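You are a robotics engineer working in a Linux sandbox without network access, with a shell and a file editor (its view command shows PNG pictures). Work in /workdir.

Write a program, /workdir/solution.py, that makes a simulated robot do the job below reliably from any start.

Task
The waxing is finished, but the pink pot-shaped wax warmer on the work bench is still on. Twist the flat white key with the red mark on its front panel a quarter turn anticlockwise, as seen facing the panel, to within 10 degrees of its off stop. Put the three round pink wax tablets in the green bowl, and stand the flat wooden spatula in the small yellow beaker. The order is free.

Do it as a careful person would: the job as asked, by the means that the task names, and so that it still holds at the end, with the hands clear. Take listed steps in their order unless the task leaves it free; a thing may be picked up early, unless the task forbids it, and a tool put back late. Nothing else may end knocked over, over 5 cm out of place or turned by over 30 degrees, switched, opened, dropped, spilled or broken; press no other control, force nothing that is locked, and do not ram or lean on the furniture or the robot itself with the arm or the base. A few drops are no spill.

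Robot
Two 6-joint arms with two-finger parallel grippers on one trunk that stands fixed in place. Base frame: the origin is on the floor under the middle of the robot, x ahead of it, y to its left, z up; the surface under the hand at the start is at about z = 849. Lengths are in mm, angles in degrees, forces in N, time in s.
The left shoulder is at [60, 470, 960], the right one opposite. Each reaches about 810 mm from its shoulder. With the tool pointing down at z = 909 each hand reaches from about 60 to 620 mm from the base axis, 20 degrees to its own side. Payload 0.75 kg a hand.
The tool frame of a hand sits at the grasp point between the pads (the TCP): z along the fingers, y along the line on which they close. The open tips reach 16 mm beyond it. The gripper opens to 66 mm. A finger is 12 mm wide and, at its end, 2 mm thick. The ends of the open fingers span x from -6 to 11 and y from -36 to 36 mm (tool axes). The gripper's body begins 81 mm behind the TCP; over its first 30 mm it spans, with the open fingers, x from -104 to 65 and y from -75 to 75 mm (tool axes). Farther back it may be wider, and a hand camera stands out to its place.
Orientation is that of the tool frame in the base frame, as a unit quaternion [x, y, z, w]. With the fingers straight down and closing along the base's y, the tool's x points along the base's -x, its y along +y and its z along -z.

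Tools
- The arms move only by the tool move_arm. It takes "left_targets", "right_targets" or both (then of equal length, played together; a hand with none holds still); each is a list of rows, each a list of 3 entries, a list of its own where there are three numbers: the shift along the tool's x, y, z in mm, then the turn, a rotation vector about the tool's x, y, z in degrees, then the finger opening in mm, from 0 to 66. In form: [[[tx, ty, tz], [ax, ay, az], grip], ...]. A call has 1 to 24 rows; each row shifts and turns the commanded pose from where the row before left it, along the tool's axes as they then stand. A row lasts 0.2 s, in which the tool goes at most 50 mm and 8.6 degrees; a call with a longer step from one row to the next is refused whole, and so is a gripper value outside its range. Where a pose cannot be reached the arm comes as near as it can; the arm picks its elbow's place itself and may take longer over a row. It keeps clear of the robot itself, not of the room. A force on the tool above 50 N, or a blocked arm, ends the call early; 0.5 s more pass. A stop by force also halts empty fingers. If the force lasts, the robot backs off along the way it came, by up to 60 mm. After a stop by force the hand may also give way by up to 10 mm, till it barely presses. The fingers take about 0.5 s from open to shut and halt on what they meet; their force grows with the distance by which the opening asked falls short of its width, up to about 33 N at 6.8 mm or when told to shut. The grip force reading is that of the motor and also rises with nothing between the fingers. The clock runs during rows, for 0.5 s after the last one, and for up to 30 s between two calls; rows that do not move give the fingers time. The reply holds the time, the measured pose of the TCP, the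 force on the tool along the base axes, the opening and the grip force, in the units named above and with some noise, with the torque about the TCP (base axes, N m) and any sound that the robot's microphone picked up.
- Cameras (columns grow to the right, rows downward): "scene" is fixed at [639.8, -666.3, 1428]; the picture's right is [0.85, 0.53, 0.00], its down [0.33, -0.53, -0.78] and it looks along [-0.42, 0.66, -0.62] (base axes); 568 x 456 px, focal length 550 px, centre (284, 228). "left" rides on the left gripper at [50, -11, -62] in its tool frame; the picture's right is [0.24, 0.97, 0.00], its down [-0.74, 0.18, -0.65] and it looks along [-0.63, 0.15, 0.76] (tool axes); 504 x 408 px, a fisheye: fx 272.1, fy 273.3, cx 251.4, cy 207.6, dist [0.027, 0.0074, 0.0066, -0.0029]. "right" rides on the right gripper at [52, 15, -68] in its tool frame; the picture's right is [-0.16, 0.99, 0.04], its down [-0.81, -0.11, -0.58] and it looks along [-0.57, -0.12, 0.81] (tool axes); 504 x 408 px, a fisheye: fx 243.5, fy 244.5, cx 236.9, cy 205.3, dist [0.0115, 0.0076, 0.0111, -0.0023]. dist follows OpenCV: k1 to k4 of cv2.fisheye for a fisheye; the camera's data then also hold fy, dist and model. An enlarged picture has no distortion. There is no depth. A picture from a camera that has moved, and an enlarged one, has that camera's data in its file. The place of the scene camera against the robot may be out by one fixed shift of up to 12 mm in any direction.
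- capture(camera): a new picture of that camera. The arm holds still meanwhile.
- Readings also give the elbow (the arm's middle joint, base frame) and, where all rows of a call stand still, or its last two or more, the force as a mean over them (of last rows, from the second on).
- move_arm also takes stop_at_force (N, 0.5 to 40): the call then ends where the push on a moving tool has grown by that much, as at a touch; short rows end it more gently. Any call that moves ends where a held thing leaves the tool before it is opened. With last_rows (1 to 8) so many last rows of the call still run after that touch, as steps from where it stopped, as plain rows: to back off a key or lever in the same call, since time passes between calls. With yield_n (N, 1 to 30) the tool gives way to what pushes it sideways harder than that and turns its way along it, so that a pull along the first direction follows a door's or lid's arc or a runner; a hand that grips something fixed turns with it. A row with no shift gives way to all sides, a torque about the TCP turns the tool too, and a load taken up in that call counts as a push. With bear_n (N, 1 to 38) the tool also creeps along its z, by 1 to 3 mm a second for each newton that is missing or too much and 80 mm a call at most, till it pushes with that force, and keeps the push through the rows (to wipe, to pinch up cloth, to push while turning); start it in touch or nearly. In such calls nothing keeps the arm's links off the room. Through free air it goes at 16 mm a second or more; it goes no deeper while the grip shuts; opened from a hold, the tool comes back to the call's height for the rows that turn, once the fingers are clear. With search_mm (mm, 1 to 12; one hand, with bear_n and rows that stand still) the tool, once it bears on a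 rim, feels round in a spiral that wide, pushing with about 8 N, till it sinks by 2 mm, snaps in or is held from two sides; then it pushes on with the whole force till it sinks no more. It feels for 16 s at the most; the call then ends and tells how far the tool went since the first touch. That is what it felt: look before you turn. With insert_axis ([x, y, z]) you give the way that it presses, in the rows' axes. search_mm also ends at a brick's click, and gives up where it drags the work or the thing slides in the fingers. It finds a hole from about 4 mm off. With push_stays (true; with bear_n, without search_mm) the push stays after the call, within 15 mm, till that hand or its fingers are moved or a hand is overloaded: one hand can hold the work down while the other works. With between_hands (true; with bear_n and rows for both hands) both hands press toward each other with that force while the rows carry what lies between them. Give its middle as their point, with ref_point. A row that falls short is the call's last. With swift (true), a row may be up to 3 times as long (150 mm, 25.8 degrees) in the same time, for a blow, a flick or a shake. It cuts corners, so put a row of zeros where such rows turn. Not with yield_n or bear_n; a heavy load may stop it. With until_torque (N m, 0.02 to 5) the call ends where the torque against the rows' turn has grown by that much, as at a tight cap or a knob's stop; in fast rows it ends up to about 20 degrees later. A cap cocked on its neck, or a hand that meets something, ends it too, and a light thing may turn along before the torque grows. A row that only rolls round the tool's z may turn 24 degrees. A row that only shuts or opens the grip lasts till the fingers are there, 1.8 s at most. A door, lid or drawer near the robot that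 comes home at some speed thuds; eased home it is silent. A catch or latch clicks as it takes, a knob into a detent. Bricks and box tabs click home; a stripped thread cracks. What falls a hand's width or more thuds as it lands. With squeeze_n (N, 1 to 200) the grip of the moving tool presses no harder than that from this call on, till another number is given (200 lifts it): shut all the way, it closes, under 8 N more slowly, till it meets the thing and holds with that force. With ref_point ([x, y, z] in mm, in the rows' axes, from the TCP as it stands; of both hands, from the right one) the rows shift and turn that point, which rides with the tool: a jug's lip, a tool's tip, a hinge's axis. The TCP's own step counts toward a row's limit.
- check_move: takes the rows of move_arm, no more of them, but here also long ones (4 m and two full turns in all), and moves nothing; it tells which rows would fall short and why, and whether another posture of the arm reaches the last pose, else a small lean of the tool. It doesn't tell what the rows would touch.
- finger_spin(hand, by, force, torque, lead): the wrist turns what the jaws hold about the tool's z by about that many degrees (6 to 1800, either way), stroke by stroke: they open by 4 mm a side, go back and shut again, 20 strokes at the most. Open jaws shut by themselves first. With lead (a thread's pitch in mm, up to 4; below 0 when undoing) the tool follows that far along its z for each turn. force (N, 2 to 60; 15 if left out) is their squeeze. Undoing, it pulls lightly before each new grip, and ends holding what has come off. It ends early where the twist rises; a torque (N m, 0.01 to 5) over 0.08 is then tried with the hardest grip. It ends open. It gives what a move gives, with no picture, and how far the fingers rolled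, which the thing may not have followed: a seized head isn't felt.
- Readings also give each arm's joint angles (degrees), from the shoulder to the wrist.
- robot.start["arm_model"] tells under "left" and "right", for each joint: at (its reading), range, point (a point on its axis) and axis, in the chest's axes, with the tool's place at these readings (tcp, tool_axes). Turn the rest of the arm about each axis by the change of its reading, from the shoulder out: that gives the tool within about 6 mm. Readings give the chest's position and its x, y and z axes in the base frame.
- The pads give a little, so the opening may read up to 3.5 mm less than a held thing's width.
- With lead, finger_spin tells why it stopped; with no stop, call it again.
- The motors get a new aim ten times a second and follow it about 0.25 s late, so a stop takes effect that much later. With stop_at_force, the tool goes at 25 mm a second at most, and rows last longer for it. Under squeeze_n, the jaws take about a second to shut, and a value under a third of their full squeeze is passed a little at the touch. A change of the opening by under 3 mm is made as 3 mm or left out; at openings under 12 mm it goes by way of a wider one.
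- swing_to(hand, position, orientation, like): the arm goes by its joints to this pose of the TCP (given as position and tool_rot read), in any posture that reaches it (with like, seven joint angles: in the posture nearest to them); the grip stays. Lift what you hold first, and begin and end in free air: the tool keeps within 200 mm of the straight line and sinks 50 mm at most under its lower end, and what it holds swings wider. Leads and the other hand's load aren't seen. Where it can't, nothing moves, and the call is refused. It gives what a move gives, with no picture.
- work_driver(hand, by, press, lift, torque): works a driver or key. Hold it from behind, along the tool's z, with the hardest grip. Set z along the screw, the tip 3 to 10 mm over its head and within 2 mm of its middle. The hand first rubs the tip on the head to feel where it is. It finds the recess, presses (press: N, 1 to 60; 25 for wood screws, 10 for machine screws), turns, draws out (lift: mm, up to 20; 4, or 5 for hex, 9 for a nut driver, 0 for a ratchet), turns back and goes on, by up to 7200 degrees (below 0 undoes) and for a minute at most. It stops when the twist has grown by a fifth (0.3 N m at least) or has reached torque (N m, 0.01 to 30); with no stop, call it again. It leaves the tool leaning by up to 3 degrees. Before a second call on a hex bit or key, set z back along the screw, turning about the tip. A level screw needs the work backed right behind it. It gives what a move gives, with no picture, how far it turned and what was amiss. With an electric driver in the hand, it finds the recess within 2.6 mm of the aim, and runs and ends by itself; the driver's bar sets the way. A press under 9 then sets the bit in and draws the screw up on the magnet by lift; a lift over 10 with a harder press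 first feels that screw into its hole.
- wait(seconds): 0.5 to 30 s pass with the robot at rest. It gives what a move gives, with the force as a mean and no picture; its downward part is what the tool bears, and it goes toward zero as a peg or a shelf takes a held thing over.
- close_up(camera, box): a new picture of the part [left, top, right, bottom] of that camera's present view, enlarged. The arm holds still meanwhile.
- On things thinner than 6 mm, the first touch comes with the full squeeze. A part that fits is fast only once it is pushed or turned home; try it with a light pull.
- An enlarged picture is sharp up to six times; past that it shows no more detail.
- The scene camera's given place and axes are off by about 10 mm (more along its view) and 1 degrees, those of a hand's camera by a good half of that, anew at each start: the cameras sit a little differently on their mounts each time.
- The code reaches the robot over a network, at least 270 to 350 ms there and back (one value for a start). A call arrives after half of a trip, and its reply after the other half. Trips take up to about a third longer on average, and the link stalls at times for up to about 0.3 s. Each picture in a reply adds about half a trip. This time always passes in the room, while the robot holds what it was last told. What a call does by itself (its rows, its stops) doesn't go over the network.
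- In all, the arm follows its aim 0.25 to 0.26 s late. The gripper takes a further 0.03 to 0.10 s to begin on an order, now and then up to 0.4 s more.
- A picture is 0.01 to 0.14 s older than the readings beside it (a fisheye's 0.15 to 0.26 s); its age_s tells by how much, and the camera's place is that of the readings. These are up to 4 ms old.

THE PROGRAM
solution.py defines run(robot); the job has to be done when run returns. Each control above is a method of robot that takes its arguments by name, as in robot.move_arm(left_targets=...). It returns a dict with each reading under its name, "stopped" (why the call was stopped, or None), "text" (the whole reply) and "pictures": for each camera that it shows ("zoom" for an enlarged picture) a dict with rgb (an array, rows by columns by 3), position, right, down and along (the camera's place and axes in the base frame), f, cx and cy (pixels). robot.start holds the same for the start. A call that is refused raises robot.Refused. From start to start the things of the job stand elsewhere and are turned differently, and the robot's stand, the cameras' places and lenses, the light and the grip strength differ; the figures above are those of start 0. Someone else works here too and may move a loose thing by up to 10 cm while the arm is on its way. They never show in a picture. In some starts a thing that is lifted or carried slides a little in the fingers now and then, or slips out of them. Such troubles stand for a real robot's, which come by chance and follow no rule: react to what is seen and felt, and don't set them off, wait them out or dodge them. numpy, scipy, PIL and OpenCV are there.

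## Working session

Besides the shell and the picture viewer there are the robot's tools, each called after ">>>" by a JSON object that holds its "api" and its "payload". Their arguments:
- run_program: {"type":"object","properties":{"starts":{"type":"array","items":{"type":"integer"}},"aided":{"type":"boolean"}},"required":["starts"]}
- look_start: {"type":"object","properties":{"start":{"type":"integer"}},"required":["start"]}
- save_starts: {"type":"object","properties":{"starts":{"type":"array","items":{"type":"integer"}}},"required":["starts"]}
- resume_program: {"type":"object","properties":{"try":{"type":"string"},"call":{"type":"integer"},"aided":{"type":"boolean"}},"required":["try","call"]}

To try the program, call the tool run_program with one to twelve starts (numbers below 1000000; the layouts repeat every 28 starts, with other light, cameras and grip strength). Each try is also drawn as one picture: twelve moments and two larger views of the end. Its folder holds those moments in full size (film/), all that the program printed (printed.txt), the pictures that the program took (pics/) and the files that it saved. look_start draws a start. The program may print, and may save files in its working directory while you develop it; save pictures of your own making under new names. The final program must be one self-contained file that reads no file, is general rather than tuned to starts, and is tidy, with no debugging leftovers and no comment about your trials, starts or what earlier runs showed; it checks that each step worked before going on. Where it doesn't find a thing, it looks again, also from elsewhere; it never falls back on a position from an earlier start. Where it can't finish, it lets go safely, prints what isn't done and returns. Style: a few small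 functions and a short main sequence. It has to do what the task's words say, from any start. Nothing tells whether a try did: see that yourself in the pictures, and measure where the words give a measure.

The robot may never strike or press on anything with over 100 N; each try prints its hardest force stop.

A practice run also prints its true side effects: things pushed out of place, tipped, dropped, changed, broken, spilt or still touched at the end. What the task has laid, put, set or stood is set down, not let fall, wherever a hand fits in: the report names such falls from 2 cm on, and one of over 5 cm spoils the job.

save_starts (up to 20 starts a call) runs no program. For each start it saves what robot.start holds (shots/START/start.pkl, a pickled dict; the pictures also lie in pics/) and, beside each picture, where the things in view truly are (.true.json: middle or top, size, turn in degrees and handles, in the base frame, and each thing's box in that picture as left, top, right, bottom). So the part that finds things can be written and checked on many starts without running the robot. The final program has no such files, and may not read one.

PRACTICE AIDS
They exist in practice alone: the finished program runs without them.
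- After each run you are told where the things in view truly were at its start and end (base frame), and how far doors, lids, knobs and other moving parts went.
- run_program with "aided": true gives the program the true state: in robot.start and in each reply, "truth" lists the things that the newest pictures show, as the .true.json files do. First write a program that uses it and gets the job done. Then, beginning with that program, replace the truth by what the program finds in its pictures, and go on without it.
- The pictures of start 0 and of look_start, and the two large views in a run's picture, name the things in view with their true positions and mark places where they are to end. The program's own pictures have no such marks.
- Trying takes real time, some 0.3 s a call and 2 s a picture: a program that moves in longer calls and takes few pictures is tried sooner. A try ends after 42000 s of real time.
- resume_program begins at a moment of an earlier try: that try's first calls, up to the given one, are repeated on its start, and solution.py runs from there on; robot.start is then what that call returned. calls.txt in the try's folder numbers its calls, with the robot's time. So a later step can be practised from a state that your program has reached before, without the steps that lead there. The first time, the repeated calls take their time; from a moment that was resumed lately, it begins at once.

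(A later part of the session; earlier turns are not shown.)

```bash
cd /workdir; cat runs/015_start149/notes.txt | head -150; ls runs/015_start149 | head
```

```text
[0] first_look
[52] level 852.0663157691102 [ -0.1  -0.1   0.3   1.8   0.8  -0.7   0.1   0.6   0.7  -2.2   3.2 -10.1] [ 0.5 -0.1  0.   0.4 -1.8 -1.7 -0.1 -0.6 -0.7  3.1 -2.9  4.1]
[52]    find wax warmer 0.68 [550.7  48.5 852.1] 2.8
[52]    find bowl 0.82 [309.8 321.7 852.1] 0.0
[52]    find beaker 0.66 [ 435.4 -215.9  852.1] 0.0
[52]    find spatula 1.00 [436.1 -55.8 852.1] 23.2
[52]    find wax tablet 0.86 [382.5 179.2 852.1] 0.0
[52]    find wax tablet 0.81 [453.5  74.  852.1] 0.0
[52]    find wax tablet 0.78 [230.7 185.  852.1] 0.0
[52]    find wax tablet 0.38 [ 619.1 -426.   852.1] 0.0
[52]    find wax tablet 0.36 [ 615.3 -484.3  852.1] 0.0
[52] stow_tablets
[52]    choose 0 left slack 44 gap 48/76 [-42.1  34.8  83.8  -1.8  60.5   0.7] [   0.   -0. -100.]
[52]    choose 0 left slack 44 gap 48/76 [-42.1  34.8  83.8  -1.8  60.5   0.7] [   0.   -0. -100.]
[55]    find bowl 0.45 [310.8 317.4 852.1] 0.0
[55]    find wax tablet 1.00 [382.6 182.1 852.1] 0.0
[55]    choose 0 left slack 45 gap 46/76 [-41.8  34.5  84.3  -1.8  60.3   0.7] [   0.   -0. -100.]
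[57]    lower [35] [ 4.9 -3.8  4.7] [3.3, -3.8, 6.9]
[59]    find bowl 0.00 [199.8 211.7 852.1] 0.0
[59]    find wax tablet 0.00 [376.6 176.1 852.1] 0.0
[59] PRINT Setback: the wax tablet is not where it was seen
[59] draw_back
[60] look_round
[86]    find wax warmer 0.70 [550.7  47.7 852.1] 3.1
[86]    find bowl 0.86 [310.2 322.  852.1] 0.0
[86]    find beaker 0.65 [ 435.3 -218.   852.1] 0.0
[86]    find spatula 1.00 [435.9 -55.9 852.1] 23.6
[86]    find wax tablet 0.89 [453.2  73.5 852.1] 0.0
[86]    find wax tablet 0.86 [479.9 173.3 852.1] 0.0
[86]    find wax tablet 0.83 [230.2 185.2 852.1] 0.0
[86]    find wax tablet 0.49 [ 541.6 -348.3  852.1] 0.0
[86]    find wax tablet 0.41 [ 619.1 -424.7  852.1] 0.0
[86] stow_tablets
[86]    choose 3 left slack 19 gap 22/76 [-45.3  60.1  38.6  -1.8  80.5  15.6] [   0.   -0. -100.]
[86]    choose 3 left slack 19 gap 22/76 [-45.3  60.1  38.6  -1.8  80.5  15.6] [   0.   -0. -100.]
[89]    find wax tablet 1.00 [454.3  76.8 852.1] 0.0
[89]    choose 3 left slack 19 gap 21/76 [-45.   59.6  39.4  -1.8  80.   15.6] [   0.   -0. -100.]
[91]    lower [35] [-1.1  0.3 -5. ] [1.2, -0.6, 4.3]
[93]    find wax tablet 1.00 [454.3  76.5 852.1] 0.0
[93]    choose 1 left slack 19 gap 21/76 [-45.   59.7  39.3  -1.8  80.1  15.6] [   0.   -0. -100.]
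[97]    lower [20, 10, 4, 1] [-0.  -0.9  0.9] [-0.8 -0.4  0.1] [-0.3 -0.5 -1.2] [-0.3 -0.5  1.7] [5.5, -6.1, 6.3]
[98]    touch 6 -3.7 [15.9, -15.2, 13.4]
[99]    touch 9 -3.7 [13.7, -13.9, 17.5]
[100]    width 37.6 15.2
[101]    lifted 37.2 14.7
[101]    choose 0 left slack 38 gap 37/85 [-30.7  10.8 116.9  -1.8  51.4   0.6] [   0.   -0. -100.]
[104]    find bowl 1.00 [307.9 323.6 852.1] 0.0
[109]    lower [70, 35, 15, 5, 0] [-1.9  0.   2.6] [1.  1.1 0.1] [ 1.4  0.9 -0.7] [ 0.6 -0.5 -0.2] [-0.6 -0.7  0.2] [4.2, -0.7, 6.8]
[111]    inside 18 0
[114]    choose -10 left slack 26 gap 100/236 [-30.6   8.8  88.7  -1.8  91.5   0.6] [-15.    8.8 -98.5]
[117]    find bowl 1.00 [310.  322.8 852.1] 0.0
[117]    filling 701
[117]    choose 34 left slack 23 gap 21/56 [ -41.    52.9   53.3   13.4   79.  -113.6] [  9.5  25.9 -96.1]
[117]    choose 34 left slack 23 gap 21/56 [ -41.    52.9   53.3   13.4   79.  -113.6] [  9.5  25.9 -96.1]
[120]    find bowl 0.02 [232.5 275.3 852.1] 0.0
[120]    find wax tablet 1.00 [481.4 170.7 852.1] 0.0
[120]    choose 36 left slack 21 gap 19/56 [ -41.1   53.6   52.2   13.4   79.5 -113.4] [  9.6  25.8 -96.1]
[122]    lower [35] [ 0.5 -0.6  4.1] [5.9, -6.1, 5.5]
[124]    find bowl 0.04 [400.  247.8 852.1] 0.0
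[124]    find wax tablet 1.00 [482.  171.1 852.1] 0.0
[124]    choose 2 left slack 25 gap 19/56 [ -41.    53.6   52.1   13.4   79.5 -113.4] [  9.6  25.8 -96.1]
[128]    lower [20, 10, 4, 1] [1.1 0.8 1.6] [1.4 0.6 0.1] [ 1.1  1.1 -0.1] [-0.2  0.2 -0. ] [8.1, -7.5, 8.2]
[129]    touch 6 -0.3 [13.9, -12.5, 16.2]
[130]    width 37.6 15.7
[131]    lifted 37.4 14.0
[131]    choose 16 left slack 36 gap 46/104 [-30.6   5.  119.4  -1.8  54.7   0.6] [   0.   -0. -100.]
[135]    find bowl 1.00 [307.5 323.7 852.1] 0.0
[140]    lower [70, 35, 15, 5, 0] [-0.4 -2.   0.8] [-0.5  1.8  2.2] [ 1.6  0.6 -0.1] [-0.4  0.5 -0.3] [-1.2 -0.2 -0.4] [0.5, 0.8, 6.0]
[142]    inside 15 0
[145]    choose -10 left slack 26 gap 100/236 [-30.6   8.8  88.8  -1.8  91.5   0.6] [-14.9   8.8 -98.5]
[148]    find bowl 1.00 [309.9 323.  852.1] 0.0
[148]    filling 1214
[148]    choose 4 left slack 40 gap 32/76 [-58.9  18.5 108.9  -1.8  51.7 -29.1] [   0.   -0. -100.]
[148]    choose 4 left slack 40 gap 32/76 [-58.9  18.5 108.9  -1.8  51.7 -29.1] [   0.   -0. -100.]
[151]    find bowl 0.50 [294.7 296.3 852.1] 0.0
[151]    find wax tablet 1.00 [228.4 186.4 852.1] 0.0
[151]    choose 6 left slack 40 gap 32/76 [-59.1  18.2 109.3  -1.8  51.6 -29.1] [   0.   -0. -100.]
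[153]    lower [35] [0.8 0.4 0.6] [1.0, -3.6, 6.4]
[155]    find bowl 0.25 [289.5 274.4 852.1] 0.0
[155]    find wax tablet 1.00 [228.1 186.1 852.1] 0.0
[155]    choose 0 left slack 40 gap 33/76 [-59.2  18.2 109.3  -1.8  51.6 -29.2] [   0.   -0. -100.]
[159]    lower [20, 10, 4, 1] [0.6 0.6 0.6] [ 0.4 -0.3  0.6] [-0.1 -0.3 -0.7] [-0.4 -0.1  0.5] [3.5, -2.4, 6.7]
[160]    touch 6 -3.0 [0.7, -0.9, 19.7]
[161]    touch 9 -3.0 [-0.3, -2.3, 26.0]
[162]    width 45.8 15.0
[163] PRINT Setback: the fingers have missed the wax tablet
[163] draw_back
[164] look_round
[190]    find wax warmer 0.73 [550.6  48.  852.1] 3.1
[190]    find bowl 0.83 [309.8 321.3 852.1] 0.0
[190]    find beaker 0.61 [ 435.6 -218.3  852.1] 0.0
[190]    find spatula 1.00 [436.  -55.9 852.1] 23.6
[190]    find wax tablet 0.75 [230.3 185.8 852.1] 0.0
[190]    find wax tablet 0.63 [307.4 322.6 852.1] 0.0
[190]    find wax tablet 0.49 [ 540.7 -348.6  852.1] 0.0
[190]    find wax tablet 0.41 [ 619.3 -425.1  852.1] 0.0
[190]    find wax tablet 0.40 [ 617.  -483.2  852.1] 0.0
[190] stow_tablets
[190]    choose 8 left slack 40 gap 32/76 [-58.7  18.3 109.2  -1.8  51.6 -59. ] [   0.    0. -100.]
[190]    choose 8 left slack 40 gap 32/76 [-58.7  18.3 109.2  -1.8  51.6 -59. ] [   0.    0. -100.]
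[193]    find bowl 0.47 [307.  316.9 852.1] 0.0
[193]    find wax tablet 1.00 [228.5 185.6 852.1] 0.0
[193]    choose 8 left slack 40 gap 33/76 [-59.   18.2 109.3  -1.8  51.6 -59. ] [   0.    0. -100.]
[195]    lower [35] [-0.5  0.6  0.4] [0.8, -3.4, 7.4]
[197]    find bowl 0.34 [305.6 315.6 852.1] 0.0
[197]    find wax tablet 1.00 [229.1 186.2 852.1] 0.0
[197]    choose 0 left slack 40 gap 32/76 [-58.8  18.2 109.4  -1.8  51.5 -58.8] [   0.    0. -100.]
[201]    lower [20, 10, 4, 1] [-0.3  0.   0.2] [0.1 0.1 0.3] [ 1.2 -0.4 -0.2] [ 0.1  1.2 -0.4] [3.6, -3.1, 7.2]
[202]    touch 6 -2.0 [3.1, -4.1, 22.5]
[203]    touch 9 -1.9 [2.0, -1.8, 27.7]
[204]    width 45.8 12.6
[205] PRINT Setback: the fingers have missed the wax tablet
[205] draw_back
[206] look_round
[232]    find wax warmer 0.71 [550.5  48.7 852.1] 2.7
[232]    find bowl 0.83 [310.  321.4 852.1] 0.0
[232]    find beaker 0.63 [ 435.2 -218.2  852.1] 0.0
[232]    find spatula 1.00 [435.9 -55.9 852.1] 23.6
[232]    find wax tablet 0.63 [307.7 322.4 852.1] 0.0
[232]    find wax tablet 0.80 [230.4 190.3 852.1] 0.0
[232]    find wax tablet 0.49 [ 542.7 -348.3  852.1] 0.0
[232]    find wax tablet 0.41 [ 619.2 -424.7  852.1] 0.0
[232]    find wax tablet 0.39 [ 616.3 -483.8  852.1] 0.0
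[232] stow_tablets
[232]    choose 11 left slack 39 gap 28/76 [-59.1  17.5 110.3  -1.8  51.3  90.2] [  -0.   -0. -100.]
[232]    choose 11 left slack 39 gap 28/76 [-59.1  17.5 110.3  -1.8  51.3  90.2] [  -0.   -0. -100.]
[236]    find bowl 0.02 [205.  241.4 852.1] 0.0
[236]    find wax tablet 1.00 [232.3 193.1 852.1] 0.0
[236]    choose 11 left slack 39 gap 31/76 [-58.5  17.4 110.4  -1.8  51.2  75.2] [  -0.   -0. -100.]
[238]    lower [35] [-0.4  0.3  0.9] [0.9, -2.6, 6.5]
[240]    find bowl 0.01 [232.5 216.4 852.1] 0.0
[240]    find wax tablet 0.99 [231.4 193.6 852.1] 0.0
[240]    choose 0 left slack 39 gap 32/76 [-58.6  17.3 110.6  -1.8  51.2  75.2] [  -0.   -0. -100.]
[244]    lower [20, 10, 4, 1] [ 0.7 -1.6  0.9] [ 0.1 -0.6 -1.1] [-1.2  1.1  0.7] [-0.5 -0.2 -0.5] [1.1, -4.0, 6.8]
[245]    touch 6 -1.9 [2.2, -6.5, 21.2]
[246]    touch 9 -2.0 [0.2, -3.0, 27.0]
[247]    width 49.2 15.2
[248] PRINT Setback: the fingers have missed the wax tablet
[248] draw_back
[249] look_round
[276]    find wax warmer 0.70 [550.6  47.5 852.1] 3.2
[276]    find bowl 0.83 [309.7 321.4 852.1] 0.0
[276]    find beaker 0.61 [ 435.5 -218.2  852.1] 0.0
[276]    find spatula 1.00 [436.  -55.9 852.1] 23.6
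[276]    find wax tablet 0.64 [307.4 322.6 852.1] 0.0
[276]    find wax tablet 0.82 [228.2 192.5 852.1] 0.0
[276]    find wax tablet 0.51 [ 541.4 -348.3  852.1] 0.0
[276]    find wax tablet 0.40 [ 619.4 -424.9  852.1] 0.0
[276]    find wax tablet 0.40 [ 616.2 -483.6  852.1] 0.0
[276] stow_tablets
calls.txt
film
film.png
log.pkl
notes.txt
pics
printed.txt
solution.py
```

```bash
cd /workdir; sed -n 1,520p dev/core.py
```

```text
"""Put the wax tablets in the bowl, switch the wax warmer off and stand the spatula in the beaker.

Lengths are in mm and angles in degrees. A pose is a 4 x 4 matrix, in the base frame unless said otherwise.
The pose of a thing lies at the middle of its underside.
"""
from collections import namedtuple
from contextlib import suppress
from functools import cached_property
from itertools import combinations, product

import cv2
import numpy as np
from numpy.linalg import inv, norm
from scipy.ndimage import distance_transform_edt, map_coordinates
from scipy.optimize import least_squares
from scipy.spatial.transform import Rotation


class Setback(Exception):
    """A step did not have the result that it should have had."""


class OutOfReach(Setback):
    """No pose for a step is both within reach and clear of the things."""


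# ---------------------------------------------------------------- geometry

def turn(axes, angles):
    return Rotation.from_euler(axes, angles, degrees=True).as_matrix()


def spin(vector):
    return Rotation.from_rotvec(vector, degrees=True).as_matrix()


def spin_of(frame):
    return Rotation.from_matrix(frame[:3, :3]).as_rotvec(degrees=True)


def pose(position, rotation=np.eye(3)):
    frame = np.eye(4)
    frame[:3, :3], frame[:3, 3] = rotation, position
    return frame


def leaning(heading, lean, position=(0, 0, 0)):
    """A tool pose with the fingers pointing down and, by the lean, toward the heading."""
    return pose(position, turn("ZY", [heading, 180 - lean]))


def raised(frame, height):
    return pose([0, 0, height]) @ frame


def apply(frame, points):
    return np.asarray(points) @ frame[:3, :3].T + frame[:3, 3]


def apart(first, second):
    return norm(first[:2, 3] - second[:2, 3])


def unit(vectors):
    return vectors / norm(vectors, axis=-1, keepdims=True)


def grid(xs, ys, z):
    return np.stack(np.broadcast_arrays(xs[:, None], ys, z), axis=-1).astype(float)


def block(low, high):
    """Points that fill a box."""
    return np.array(list(product(*[np.linspace(a, b, int((b - a) / 16) + 2) for a, b in zip(low, high)])))


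def outline(radius, length=0):
    """Points and outward normals round a disc, or round a bar with that much straight length between round ends."""
    angles = np.radians(np.arange(0, 360, 30 if length else 10) + 15)
    edge = [((radius * c + np.sign(c) * length / 2, radius * s, 0), (c, s, 0))
            for c, s in zip(np.cos(angles), np.sin(angles))]
    edge += [((x, side * radius, 0), (0, side, 0))
             for x in np.linspace(-0.45, 0.45, length // 10) * length for side in (-1, 1)]
    return tuple(edge)


# ---------------------------------------------------------------- the things and the hands

# A kind is known by its edge: at these levels its colour shows a margin inside the edge, but not a margin outside.
Kind = namedtuple("Kind", "name colour height width radius levels edge margin yaws")
PANEL_EDGE = tuple([((0, y, 0), (-1, 0, 0)) for y in range(-35, 36, 7)]
                   + [((x, 43 * side, 0), (0, side, 0)) for x in (8, 12, 16) for side in (-1, 1)])
TABLET = Kind("wax tablet", "pink", 13, 39, 20, (3, 12), outline(19.3), 4, (0,))
BOWL = Kind("bowl", "green", 56, 115, 58, (55,), outline(57), 4, (0,))
BEAKER = Kind("beaker", "yellow", 85, 70, 35, (85,), outline(34.5), 4, (0,))
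SPATULA = Kind("spatula", "pale", 3, 18, 75, (2,), outline(9, 132), 2.5, tuple(range(0, 180, 3)))
WARMER = Kind("wax warmer", "rose", 80, 88, 50, (8, 68), PANEL_EDGE, 4, tuple(range(-24, 25, 3)))
LOOSE = (TABLET, BOWL, BEAKER, SPATULA)
TABLETS = 3
BOWL_FLOOR, BEAKER_FLOOR = 7, 4
POT_TOP = (80, 0, 108)          # middle of the warmer's top, from the foot of the panel
KEY_FACE = (-22, 0, 44)         # middle of the key's front, from the foot of the panel
KEY_PLAY = 12                   # the wrist rolls this much farther than the key turns
KEY_WIDE, KEY_CLEAR = 48, 32    # the fingers' openings to look at the key and to leave it
MARK_OFFSET = 7                 # from the key's axis to the middle of its red mark
KEY_PIVOT = (7, 0, -1.5)        # the hand rolls about this point, a little low so as not to lift the warmer
RETRIES = 7

OPEN, GRIP_GAP = 66, 15
PAD_X, PAD_HALF, TIP_Z = 2.5, 5.5, 16
JOINT_LOW = np.array([-120, -70, 16, -165, 12, -170])
JOINT_HIGH = np.array([120, 79, 155, 165, 118, 165])
XS, YS, CELL = np.arange(150, 800, 5), np.arange(-560, 561, 5), 5
BENCH_AREA = (170, -520), (730, 520)
# Viewpoints of the left hand, mirrored for the right: x, y, z, yaw, lean ahead, lean inward.
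PARK = (270, 430, 1120, 0, 0, 0)
HIGH_VIEWS = [(250, 330, 1100, 0, 0, 0), (400, 300, 1080, -40, 0, 10), (390, 140, 1070, 10, 5, 5),
              (220, 80, 1080, -25, -5, 0)]
LOW_VIEWS = [(330, 30, 1040, -10, 25, 20), (430, 190, 1040, -25, 28, -10), (260, 200, 1030, 30, 10, -15),
             (330, 230, 1110, -20, 20, 25)]


def finger_points(opening, side):
    """One finger, a wedge that widens from its tip, in the tool frame."""
    return np.array([(PAD_X + across * min(PAD_HALF + 0.3 * back, 24),
                      side * (opening / 2 + out * min(2 + 0.55 * back, 42)), TIP_Z - back)
                     for back in range(0, 100, 8) for across in (-1, 0, 1) for out in (0, 1)])


def solid_points(kind):
    rim = np.array(kind.edge)[:, 0]
    return np.vstack([rim, rim + [0, 0, kind.height]])


def camera_pose(picture):
    axes = np.column_stack([picture["right"], picture["down"], picture["along"]])
    return pose(picture["position"], Rotation.from_matrix(axes).as_matrix())


class Arm:
    """One arm, with the corrections that turn its readings into true poses."""

    def __init__(self, robot, name):
        self.robot, self.name, self.reading = robot, name, robot.start
        model = robot.start["arm_model"][name]
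        joints = np.array(model["point"])[[1, 3, 5]]
        self.links = norm(np.diff(np.vstack([joints, model["tcp"]]), axis=0), axis=1)
        self.shoulder = joints[0] + robot.start["chest position"]
        self.offsets, self.shift = np.zeros(6), np.zeros(3)
        self.bracket = self.camera = inv(self.tool()) @ camera_pose(robot.start["pictures"][name])
        self.grip, self.pull = OPEN, 0
        self.load, self.held, self.origin = None, None, None

    def forward(self, angles):
        upper, fore = turn("ZY", angles[:2]), turn("ZY", [angles[0], angles[1] + angles[2]])
        hand = fore @ turn("ZYZ", angles[3:])
        return pose(self.shoulder + self.links @ [upper[:, 2], fore[:, 2], hand[:, 2]], hand)

    def inverse(self, tool):
        upper, fore, hand = self.links
        wrist = tool[:3, 3] - hand * tool[:3, 2] - self.shoulder
        elbow = np.arccos(np.clip((wrist @ wrist - upper ** 2 - fore ** 2) / (2 * upper * fore), -1, 0.98))
        lift = np.arccos(wrist[2] / norm(wrist)) - np.arctan2(fore * np.sin(elbow), upper + fore * np.cos(elbow))
        yaw = np.arctan2(wrist[1], wrist[0])
        rest = turn("ZY", np.degrees([yaw, lift + elbow])).T @ tool[:3, :3]
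        return np.degrees([yaw, lift, elbow, np.arctan2(rest[1, 2], rest[0, 2]),
                           np.arctan2(norm(rest[:2, 2]), rest[2, 2]), np.arctan2(rest[2, 1], -rest[2, 0])])

    def read(self, what):
        return self.reading[f"{self.name}_{what}"]

    def angles(self):
        return self.inverse(pose(self.read("position"), Rotation.from_quat(self.read("tool_rot")).as_matrix()))

    def tool(self, angles=None):
        """The true pose of the tool, now or at the given joint readings."""
        return pose(self.shift) @ self.forward((self.angles() if angles is None else angles) + self.offsets)

    def angles_for(self, tool):
        return self.inverse(pose(-self.shift) @ tool) - self.offsets

    def slack(self, tools):
        """How far the joints stay from their limits at these poses; below 0 if one is out of reach."""
        angles = np.unwrap([self.angles_for(tool) for tool in tools], axis=0, period=360)
        return np.minimum(angles - JOINT_LOW, JOINT_HIGH - angles).min()

    def bearing(self, place):
        return np.degrees(np.arctan2(*(place[:2, 3] - self.shoulder[:2])[::-1]))

    def viewpoint(self, x, y, z, yaw, ahead, inward):
        side = np.sign(self.shoulder[1])
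        return pose([x, y * side, z], turn("ZXY", [yaw * side, -inward * side, 180 - ahead]))

    def body_points(self):
        lens = self.camera[:3, 3]
        return np.vstack([block((-104, -25, -130), (-40, 25, -81)), block((-30, -55, -111), (30, 55, -81)),
                          block((-38, -38, -235), (38, 38, -120)), block(lens - (16, 18, 45), lens + (16, 18, 12))])

    def load_points(self):
        return apply(self.held, solid_points(self.load)) if self.load else np.empty((0, 3))

    def nearest(self, tool):
        return np.clip(self.angles_for(tool), JOINT_LOW - 4, JOINT_HIGH + 2)

    def line(self, start, goal, step):
        """Joint angles along a straight way."""
        shift, twist = goal[:3, 3] - start[:3, 3], spin_of(inv(start) @ goal)
        count = int(max(norm(shift) / step, norm(twist) / min(step, 6))) + 2
        return [self.nearest(pose(start[:3, 3] + part * shift, start[:3, :3] @ spin(part * twist)))
                for part in np.linspace(0, 1, count)]

    def arc(self, start, goal):
        """Joint angles along the way on which all joints move together, easing in and out."""
        first, last = self.nearest(start), self.nearest(goal)
        tenths = self.rows(np.linspace(first, last, 11))
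        size = max(abs(last - first).max() / 140, *[max(norm(shift) / 44, norm(twist) / 7.6) for shift, twist, _ in tenths])
        time = np.linspace(0, 1, int(15 * size) + 3)[:, None]
        return list(first + (last - first) * time ** 2 * (3 - 2 * time))

    def with_lead(self, path):
        """The path as it has to be commanded: the shoulder sticks until the command leads it by its friction."""
        aims, lead = [path[0]], np.zeros(6)
        for before, after in zip(path, path[1:]):
            pull = np.clip(self.pull + (after[1] - before[1]) / 0.25, -1, 1)
            lead[1] += (pull - self.pull) * (0.5 + 0.55 * np.sin(np.radians(before[1])))
            aims += [before + lead] * int(abs(pull - self.pull) > 0.2) + [after + lead]
            self.pull = pull
        return aims

    def rows(self, path):
        tools = [self.forward(angles) for angles in path]
        steps = [inv(before) @ after for before, after in zip(tools, tools[1:])]
        return [[step[:3, 3].tolist(), spin_of(step).tolist(), self.grip] for step in steps]

    def follow(self, path, **options):
        """Move along the joint angles, watching for a lost load and for stops."""
        rows = self.rows(self.with_lead(path))
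        for first in range(0, len(rows), 24):
            self.reading = self.robot.move_arm(**{f"{self.name}_targets": rows[first:first + 24]}, **options)
            if self.load and (self.read("width") < 1 or "left the tool" in str(self.reading["stopped"])):
                kind, self.load = self.load, None
                raise Setback(f"the {kind.name} has slipped out of the {self.name} hand")
            if self.reading["stopped"]:
                raise Setback(f"the {self.name} arm was stopped: {self.reading['stopped']}")

    def glide(self, goal, step=12):
        self.follow(self.line(self.tool(), goal, step))

    def swing(self, goal):
        self.follow(self.arc(self.tool(), goal))

    def set_grip(self, opening, rows=3, **options):
        self.grip = float(np.clip(opening, 0, OPEN))
        self.follow([self.angles()] * (rows + 1), **options)
        return self.read("width")

    def look(self):
        self.set_grip(self.grip, rows=1)
        return View(self, self.robot.capture(camera=self.name)["pictures"][self.name])

    def look_closely(self, point, half):
        """An enlarged picture of what lies within half of the point."""
        self.set_grip(self.grip, rows=1)
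        lens, camera = View(self, self.robot.start["pictures"][self.name]), self.tool() @ self.camera
        size = min(lens.focal[0] * half / norm(point - camera[:3, 3]), 150)
        middle = np.clip(lens.project(point, camera), size, np.array(lens.rgb.shape[1::-1]) - size)
        box = [int(value) for value in (*(middle - size), *(middle + size))]
        return View(self, self.robot.close_up(camera=self.name, box=box)["pictures"]["zoom"])


# ---------------------------------------------------------------- pictures

class View:
    """A picture from a hand's camera."""

    def __init__(self, arm, picture):
        self.arm, self.rgb, self.colours, self.plain = arm, picture["rgb"], {}, None
        self.centre = np.array([picture["cx"], picture["cy"]]) - 0.5
        self.focal = np.array([picture["f"], picture.get("fy", picture["f"])])
        self.fisheye = np.r_[picture["dist"][::-1], 1] if picture.get("model") == "fisheye" else None
        self.angles = arm.inverse(camera_pose(picture) @ inv(arm.bracket))
        self.own_parts = [finger_points(arm.read("width"), side) for side in (-1, 1)] + [arm.load_points()]

    def pose(self):
        return self.arm.tool(self.angles) @ self.arm.camera

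    def rays(self, pixels):
        """Unit directions of pixels in the camera's frame."""
        flat = (np.asarray(pixels) - self.centre) / self.focal
        radius = norm(flat, axis=-1, keepdims=True) + 1e-9
        angle = np.arctan(radius)
        for _ in range(0 if self.fisheye is None else 8):
            angle = radius / np.polyval(self.fisheye, angle ** 2)
        return np.concatenate([flat / radius * np.sin(angle), np.cos(angle)], axis=-1)

    def project(self, points, camera=None):
        local = apply(inv(self.pose() if camera is None else camera), points).astype(np.float32)
        radius = np.hypot(local[..., :1], local[..., 1:2]) + 1e-6
        angle = np.minimum(np.arctan2(radius, local[..., 2:]), 1.5)
        out = np.tan(angle) if self.fisheye is None else angle * np.polyval(self.fisheye, angle ** 2)
        return (self.centre + self.focal * local[..., :2] * (out / radius)).astype(np.float32)

    def sample(self, image, points, camera=None):
        return cv2.remap(image, self.project(points, camera), None, cv2.INTER_LINEAR, borderMode=cv2.BORDER_REPLICATE)

    def hidden(self):
        """The pixels that show the hand, its load or nothing."""
        rows, columns = self.rgb.shape[:2]
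        mask = cv2.morphologyEx(np.uint8(self.rgb.max(axis=2) < 20), cv2.MORPH_OPEN, np.ones((5, 5)))
        for part in filter(len, self.own_parts):
            cv2.fillConvexPoly(mask, cv2.convexHull(self.project(part, self.arm.camera).astype(np.int32)), 1)
        cv2.rectangle(mask, (0, 0), (columns - 1, rows - 1), 1)
        return cv2.dilate(mask, np.ones((7, 7))) > 0

    @cached_property
    def grey(self):
        return np.where(self.hidden(), np.nan, np.log(self.rgb[..., 1] + np.float32(8)))

    def bench_pixels(self, level, step):
        """Which pixels, taken at that step, look at the front strip of the bench."""
        camera = self.pose()
        rays = self.rays(np.mgrid[:self.rgb.shape[1]:step, :self.rgb.shape[0]:step].T) @ camera[:3, :3].T
        x, y, _ = (camera[:3, 3] + rays * (level - camera[2, 3]) / np.minimum(rays[..., 2:], -1e-3)).transpose(2, 0, 1)
        return (280 < x) & (x < 530) & (abs(y) < YS[-1])

    def sort_colours(self, level, plain=None):
        """Rate each pixel for the colours of the job, against the plain tone of the bench at that level."""
        red, green, blue = np.log(cv2.GaussianBlur(self.rgb.astype(np.float32), (0, 0), 0.7) + 8).transpose(2, 0, 1)
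        tone = np.dstack([red - green, blue - green, green])
        tone[self.hidden()] = np.nan
        self.plain = np.nanmedian(tone[::4, ::4][self.bench_pixels(level, 4)], axis=0) if plain is None else plain
        red, blue, light = (tone - self.plain).transpose(2, 0, 1)
        pink, yellow = blue + 1.2 * red, -blue - red
        odd = np.maximum(abs(pink + 0.04) - 0.1, 0) + np.maximum(abs(red + 0.04) - 0.16, 0)
        wood = np.uint8((abs(blue + 0.02) < 0.14) & (abs(pink) < 0.08) & (light < 0.38))
        self.colours = {"pink": np.clip((pink - 0.06) / 0.14, 0, 1), "green": np.clip((-red - 0.12) / 0.16, 0, 1),
                        "yellow": np.clip((yellow - 0.1) / 0.2, 0, 1) * (red > -0.2), "amber": -blue,
                        "pale": np.where(odd < 0.03, light, np.maximum(light - 3 * odd, -0.06)) / 0.2,
                        "rose": np.clip(np.minimum((red + 0.07) / 0.08, (pink - 0.1) / 0.14), 0, 1) * (blue < 0.55),
                        "wood": cv2.morphologyEx(wood, cv2.MORPH_OPEN, np.ones((7, 7))) + 0 * light}
        return self


def overlay(views, colour, points):
    """The mean rating of points over the views, nearer views counting more; NaN where none shows them."""
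    total, weights = 0, 0
    for view in views:
        value = view.sample(view.colours[colour], points)
        weight = np.isfinite(value) / np.square(points - view.pose()[:3, 3]).sum(axis=-1)
        total, weights = total + weight * np.nan_to_num(value), weights + weight
    return (total / np.where(weights > 0, weights, np.nan)).astype(np.float32)


# ---------------------------------------------------------------- calibration

def features(view):
    grey = cv2.cvtColor(view.rgb, cv2.COLOR_RGB2GRAY)
    dark = cv2.morphologyEx(np.uint8(grey < 45), cv2.MORPH_OPEN, np.ones((9, 9)))
    finder = cv2.SIFT_create(1500, contrastThreshold=0.012, enable_precise_upscale=True)
    spots, looks = finder.detectAndCompute(grey, 1 - cv2.dilate(dark, np.ones((15, 15))))
    return view.rays([spot.pt for spot in spots]), np.sqrt(looks / looks.sum(axis=1, keepdims=True))


def common_features(views):
    """For each spot that two views share: the numbers of both views and its ray in each."""
    shared = []
    for (i, (rays_i, looks_i)), (j, (rays_j, looks_j)) in combinations(enumerate(map(features, views)), 2):
        pairs = np.array([(best.queryIdx, best.trainIdx) for best, second in cv2.BFMatcher().knnMatch(looks_i, looks_j, k=2)
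                          if best.distance < 0.75 * second.distance])
        if len(pairs) >= 15:
            a, b = rays_i[pairs[:, 0]], rays_j[pairs[:, 1]]
            _, agree = cv2.findEssentialMat(a[:, :2] / a[:, 2:], b[:, :2] / b[:, 2:], np.eye(3), cv2.RANSAC, 0.999, 0.007)
            good = (agree.ravel() > 0) & (norm(a - b, axis=1) > 0.01)
            shared += [(i, j, *rays) for rays in zip(a[good], b[good]) if good.sum() >= 12]
    if len(shared) < 100:
        raise Setback("the pictures share too few features to calibrate the arms")
    return [np.array(column) for column in zip(*shared)]


def fingertip_rays(arm, views):
    """Where the camera sees the near corners of the open fingertips, which are dark in all its pictures."""
    own = [view for view in views if view.arm is arm]
    points = grid(np.arange(-25, 30, 0.25), np.arange(-55, 55, 0.25), TIP_Z)
    light = np.percentile([view.rgb.max(axis=2) for view in own], 70, axis=0).astype(np.float32)
    light = cv2.GaussianBlur(own[0].sample(light, points, arm.bracket), (0, 0), 1)
    dark = points[light < 0.6 * np.percentile(light, 1) + 0.4 * np.median(light)]
    fingers = dark[dark[:, 1] < 0], dark[dark[:, 1] > 0]
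    tips = [finger[finger[:, 0] > finger[:, 0].max() - 0.8].mean(axis=0) for finger in fingers]
    return unit(apply(inv(arm.bracket), tips))


def calibrate(arms, views):
    """Fit each arm's joint offsets, foot and camera mount so that all pictures agree."""
    first, second, rays_a, rays_b = common_features(views)
    seen_tips = [fingertip_rays(arm, views) for arm in arms]
    tips = [(PAD_X + PAD_HALF, side * (OPEN / 2 + 1), TIP_Z) for side in (-1, 1)]
    spread = np.repeat([1, 4, 2, 4, 0.5], 3)
    focal = views[0].focal[0]

    def misfit(guess, tolerance):
        errors = [guess]
        for arm, values, seen in zip(arms, guess.reshape(len(arms), -1) * spread, seen_tips):
            arm.offsets, arm.shift = values[:6], values[6:9]
            arm.camera = arm.bracket @ pose(values[9:12], spin(values[12:]))
            errors.append(focal * (unit(apply(inv(arm.camera), tips)) - seen).ravel())
        cameras = np.array([view.pose() for view in views])
        a = np.einsum("nij,nj->ni", cameras[first, :3, :3], rays_a)
        b = np.einsum("nij,nj->ni", cameras[second, :3, :3], rays_b)
        base = cameras[first, :3, 3] - cameras[second, :3, 3]
        across_a, across_b = np.cross(base, a), np.cross(base, b)
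        miss = focal * (across_a * b).sum(axis=1) / np.sqrt((across_a ** 2 + across_b ** 2).sum(axis=1))
        return np.concatenate(errors + [1.5 * tolerance * np.sign(miss) * np.sqrt(np.log1p((miss / tolerance) ** 2))])

    fit = np.zeros(len(arms) * len(spread))
    for pixels in (10, 0.8):
        fit = least_squares(misfit, fit, args=(pixels,), ftol=1e-5).x
    misfit(fit, pixels)


def grain_agreement(views, points):
    """For each row of points: how much of the grain there is the same in all views, and how much they show."""
    maps = np.array([view.sample(view.grey, points) for view in views])
    slopes = np.nan_to_num(np.clip(np.gradient(maps, axis=(1, 2)), -0.06, 0.06))
    shown, others = (slopes ** 2).sum(axis=1), np.isfinite(maps).sum(axis=0) - 1
    return (slopes.sum(axis=1) ** 2 - shown).mean(axis=(0, 2)), (others * shown).mean(axis=(0, 2)) + 1e-4


def bench_level(views, guess):
    """The height at which the grain of the bench looks the same in all views."""
    def agreement(level):
        return grain_agreement(views, grid(np.arange(270, 530, 2.5), np.arange(-340, 340, 2.5), level))[0].mean()

    levels = max(guess + np.arange(-30, 31, 5), key=agreement) + np.arange(-6, 7, 3)
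    curve = np.polyfit(levels - guess, [agreement(level) for level in levels], 2)
    return np.clip(guess - curve[1] / (2 * curve[0]), levels[0], levels[-1])


def bench_edge(views, level):
    """A pose on the bench's front edge, its x pointing inward: from there on the views agree about the grain."""
    xs, yaws, step = np.arange(120, 400, 2.5), np.arange(-10, 11), np.repeat([-1, 1], 20)
    points = grid(xs, np.arange(-340, 340, 2.5), level)
    rises = np.array([np.correlate(np.divide(*grain_agreement(views, points @ turn("z", yaw).T)), step) for yaw in yaws])
    yaw, row = np.unravel_index(rises.argmax(), rises.shape)
    return pose([0, 0, level], turn("z", yaws[yaw])) @ pose([xs[row + len(step) // 2 - 1], 0, 0])


# ---------------------------------------------------------------- what stands where

def outline_fit(kind, plan, spots, yaw):
    """How clearly the kind's outline shows round each spot of a plan view with 1 mm cells, from 0 to 1."""
    contrast, seen = 0, 0
    for point, normal in (np.array(kind.edge) @ turn("z", yaw).T)[..., 1::-1].astype(np.float32):
        inner, outer = (cv2.remap(plan, spots + (point + kind.margin * side * normal), None, cv2.INTER_LINEAR) for side in (-1, 1))
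        step = np.clip(inner - outer, -1, 1)
        known = np.isfinite(step)
        contrast, seen = contrast + np.where(known, step, 0), seen + known
    return contrast / np.maximum(seen, 0.55 * len(kind.edge))


def cells(points):
    """Row and column of points in the height map."""
    return np.int32(((points[..., :2] - (XS[0], YS[0])) / CELL).round())


def footprint(points, margin):
    """The cells of the height map that lie within a margin of the points' hull."""
    outside = np.ones((len(XS), len(YS)), np.uint8)
    cv2.fillConvexPoly(outside, cv2.convexHull(cells(points)[:, ::-1].copy()), 0)
    return distance_transform_edt(outside) * CELL <= margin


class Bench:
    """What is known of the bench, the things on it and the state of the job."""

    def __init__(self):
        self.level, self.edge, self.heights, self.free_spots = 849, None, np.zeros((len(XS), len(YS))), []
        self.things = {kind: [] for kind in (*LOOSE, WARMER)}
        self.tried, self.grips = [], []
        self.stowed, self.covered, self.standing = 0, 0, False

    def find(self, kind, views, low, high, count=1, least=0.65, darkest=-0.3):
        """Poses of the best matches for a kind between two corners of the bench; spots tried in vain rank lower.

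        Ratings below darkest count alike, so that the grain of the wood makes no outlines.
        """
        corner = np.asarray(low) - kind.radius - 12
        xs, ys = (np.arange(a, b + kind.radius + 12) for a, b in zip(corner, high))
        plan = np.min([overlay(views, kind.colour, grid(xs, ys, self.level + z)) for z in kind.levels], axis=0).clip(darkest)

        def rate(spots, yaws):
            pixels = (spots[..., :2] - corner)[..., ::-1].astype(np.float32)
            return np.array([outline_fit(kind, plan, pixels, yaw) for yaw in yaws])

        spots = grid(np.arange(low[0], high[0], 2.5), np.arange(low[1], high[1], 2.5), self.level)
        scores, found = rate(spots, kind.yaws), []
        for spot in self.tried if count > 1 else []:
            scores -= 0.3 * np.maximum(scores - least, 0) * (norm(spots - spot[:3, 3], axis=-1) < kind.radius)
        for _ in range(count):
            yaw, row, column = np.unravel_index(scores.argmax(), scores.shape)
            near = spots[row, column] + grid(np.arange(-8, 8.1, 0.5), np.arange(-8, 8.1, 0.5), 0)
            yaws = kind.yaws[yaw] + (np.arange(-4, 4.1, 0.5) if len(kind.yaws) > 1 else np.zeros(1))
            fine = rate(near, yaws)
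            best = np.nonzero(fine >= fine.max() - 0.04)
            note('   find', kind.name, '%.2f' % fine.max(), near[best[1:]].mean(axis=0), '%.1f' % yaws[best[0]].mean())
            if fine.max() >= least:
                found.append(pose(near[best[1:]].mean(axis=0), turn("z", yaws[best[0]].mean())))
            scores[:, norm(spots - spots[row, column], axis=-1) < 1.5 * kind.radius] = 0
        return found

    def refind(self, kind, view, place, span):
        """Bring the pose of a known thing up to date from one view, also in the hand's shadow; tell whether it was seen."""
        found = self.find(kind, [view], place[:2, 3] - span, place[:2, 3] + span,
                          least=0.4 if kind is TABLET else 0.65, darkest=-10)
        for seen in found:
            place[:] = seen if seen[:3, 0] @ place[:3, 0] > 0 else seen @ pose([0, 0, 0], turn("z", 180))
        return bool(found)

    def take_stock(self, views):
        """Find the things of the job anew; tablets count only outside the bowl."""
        self.things[WARMER] = self.find(WARMER, views, (350, -380), (730, 380), least=0.3) or self.things[WARMER]
```

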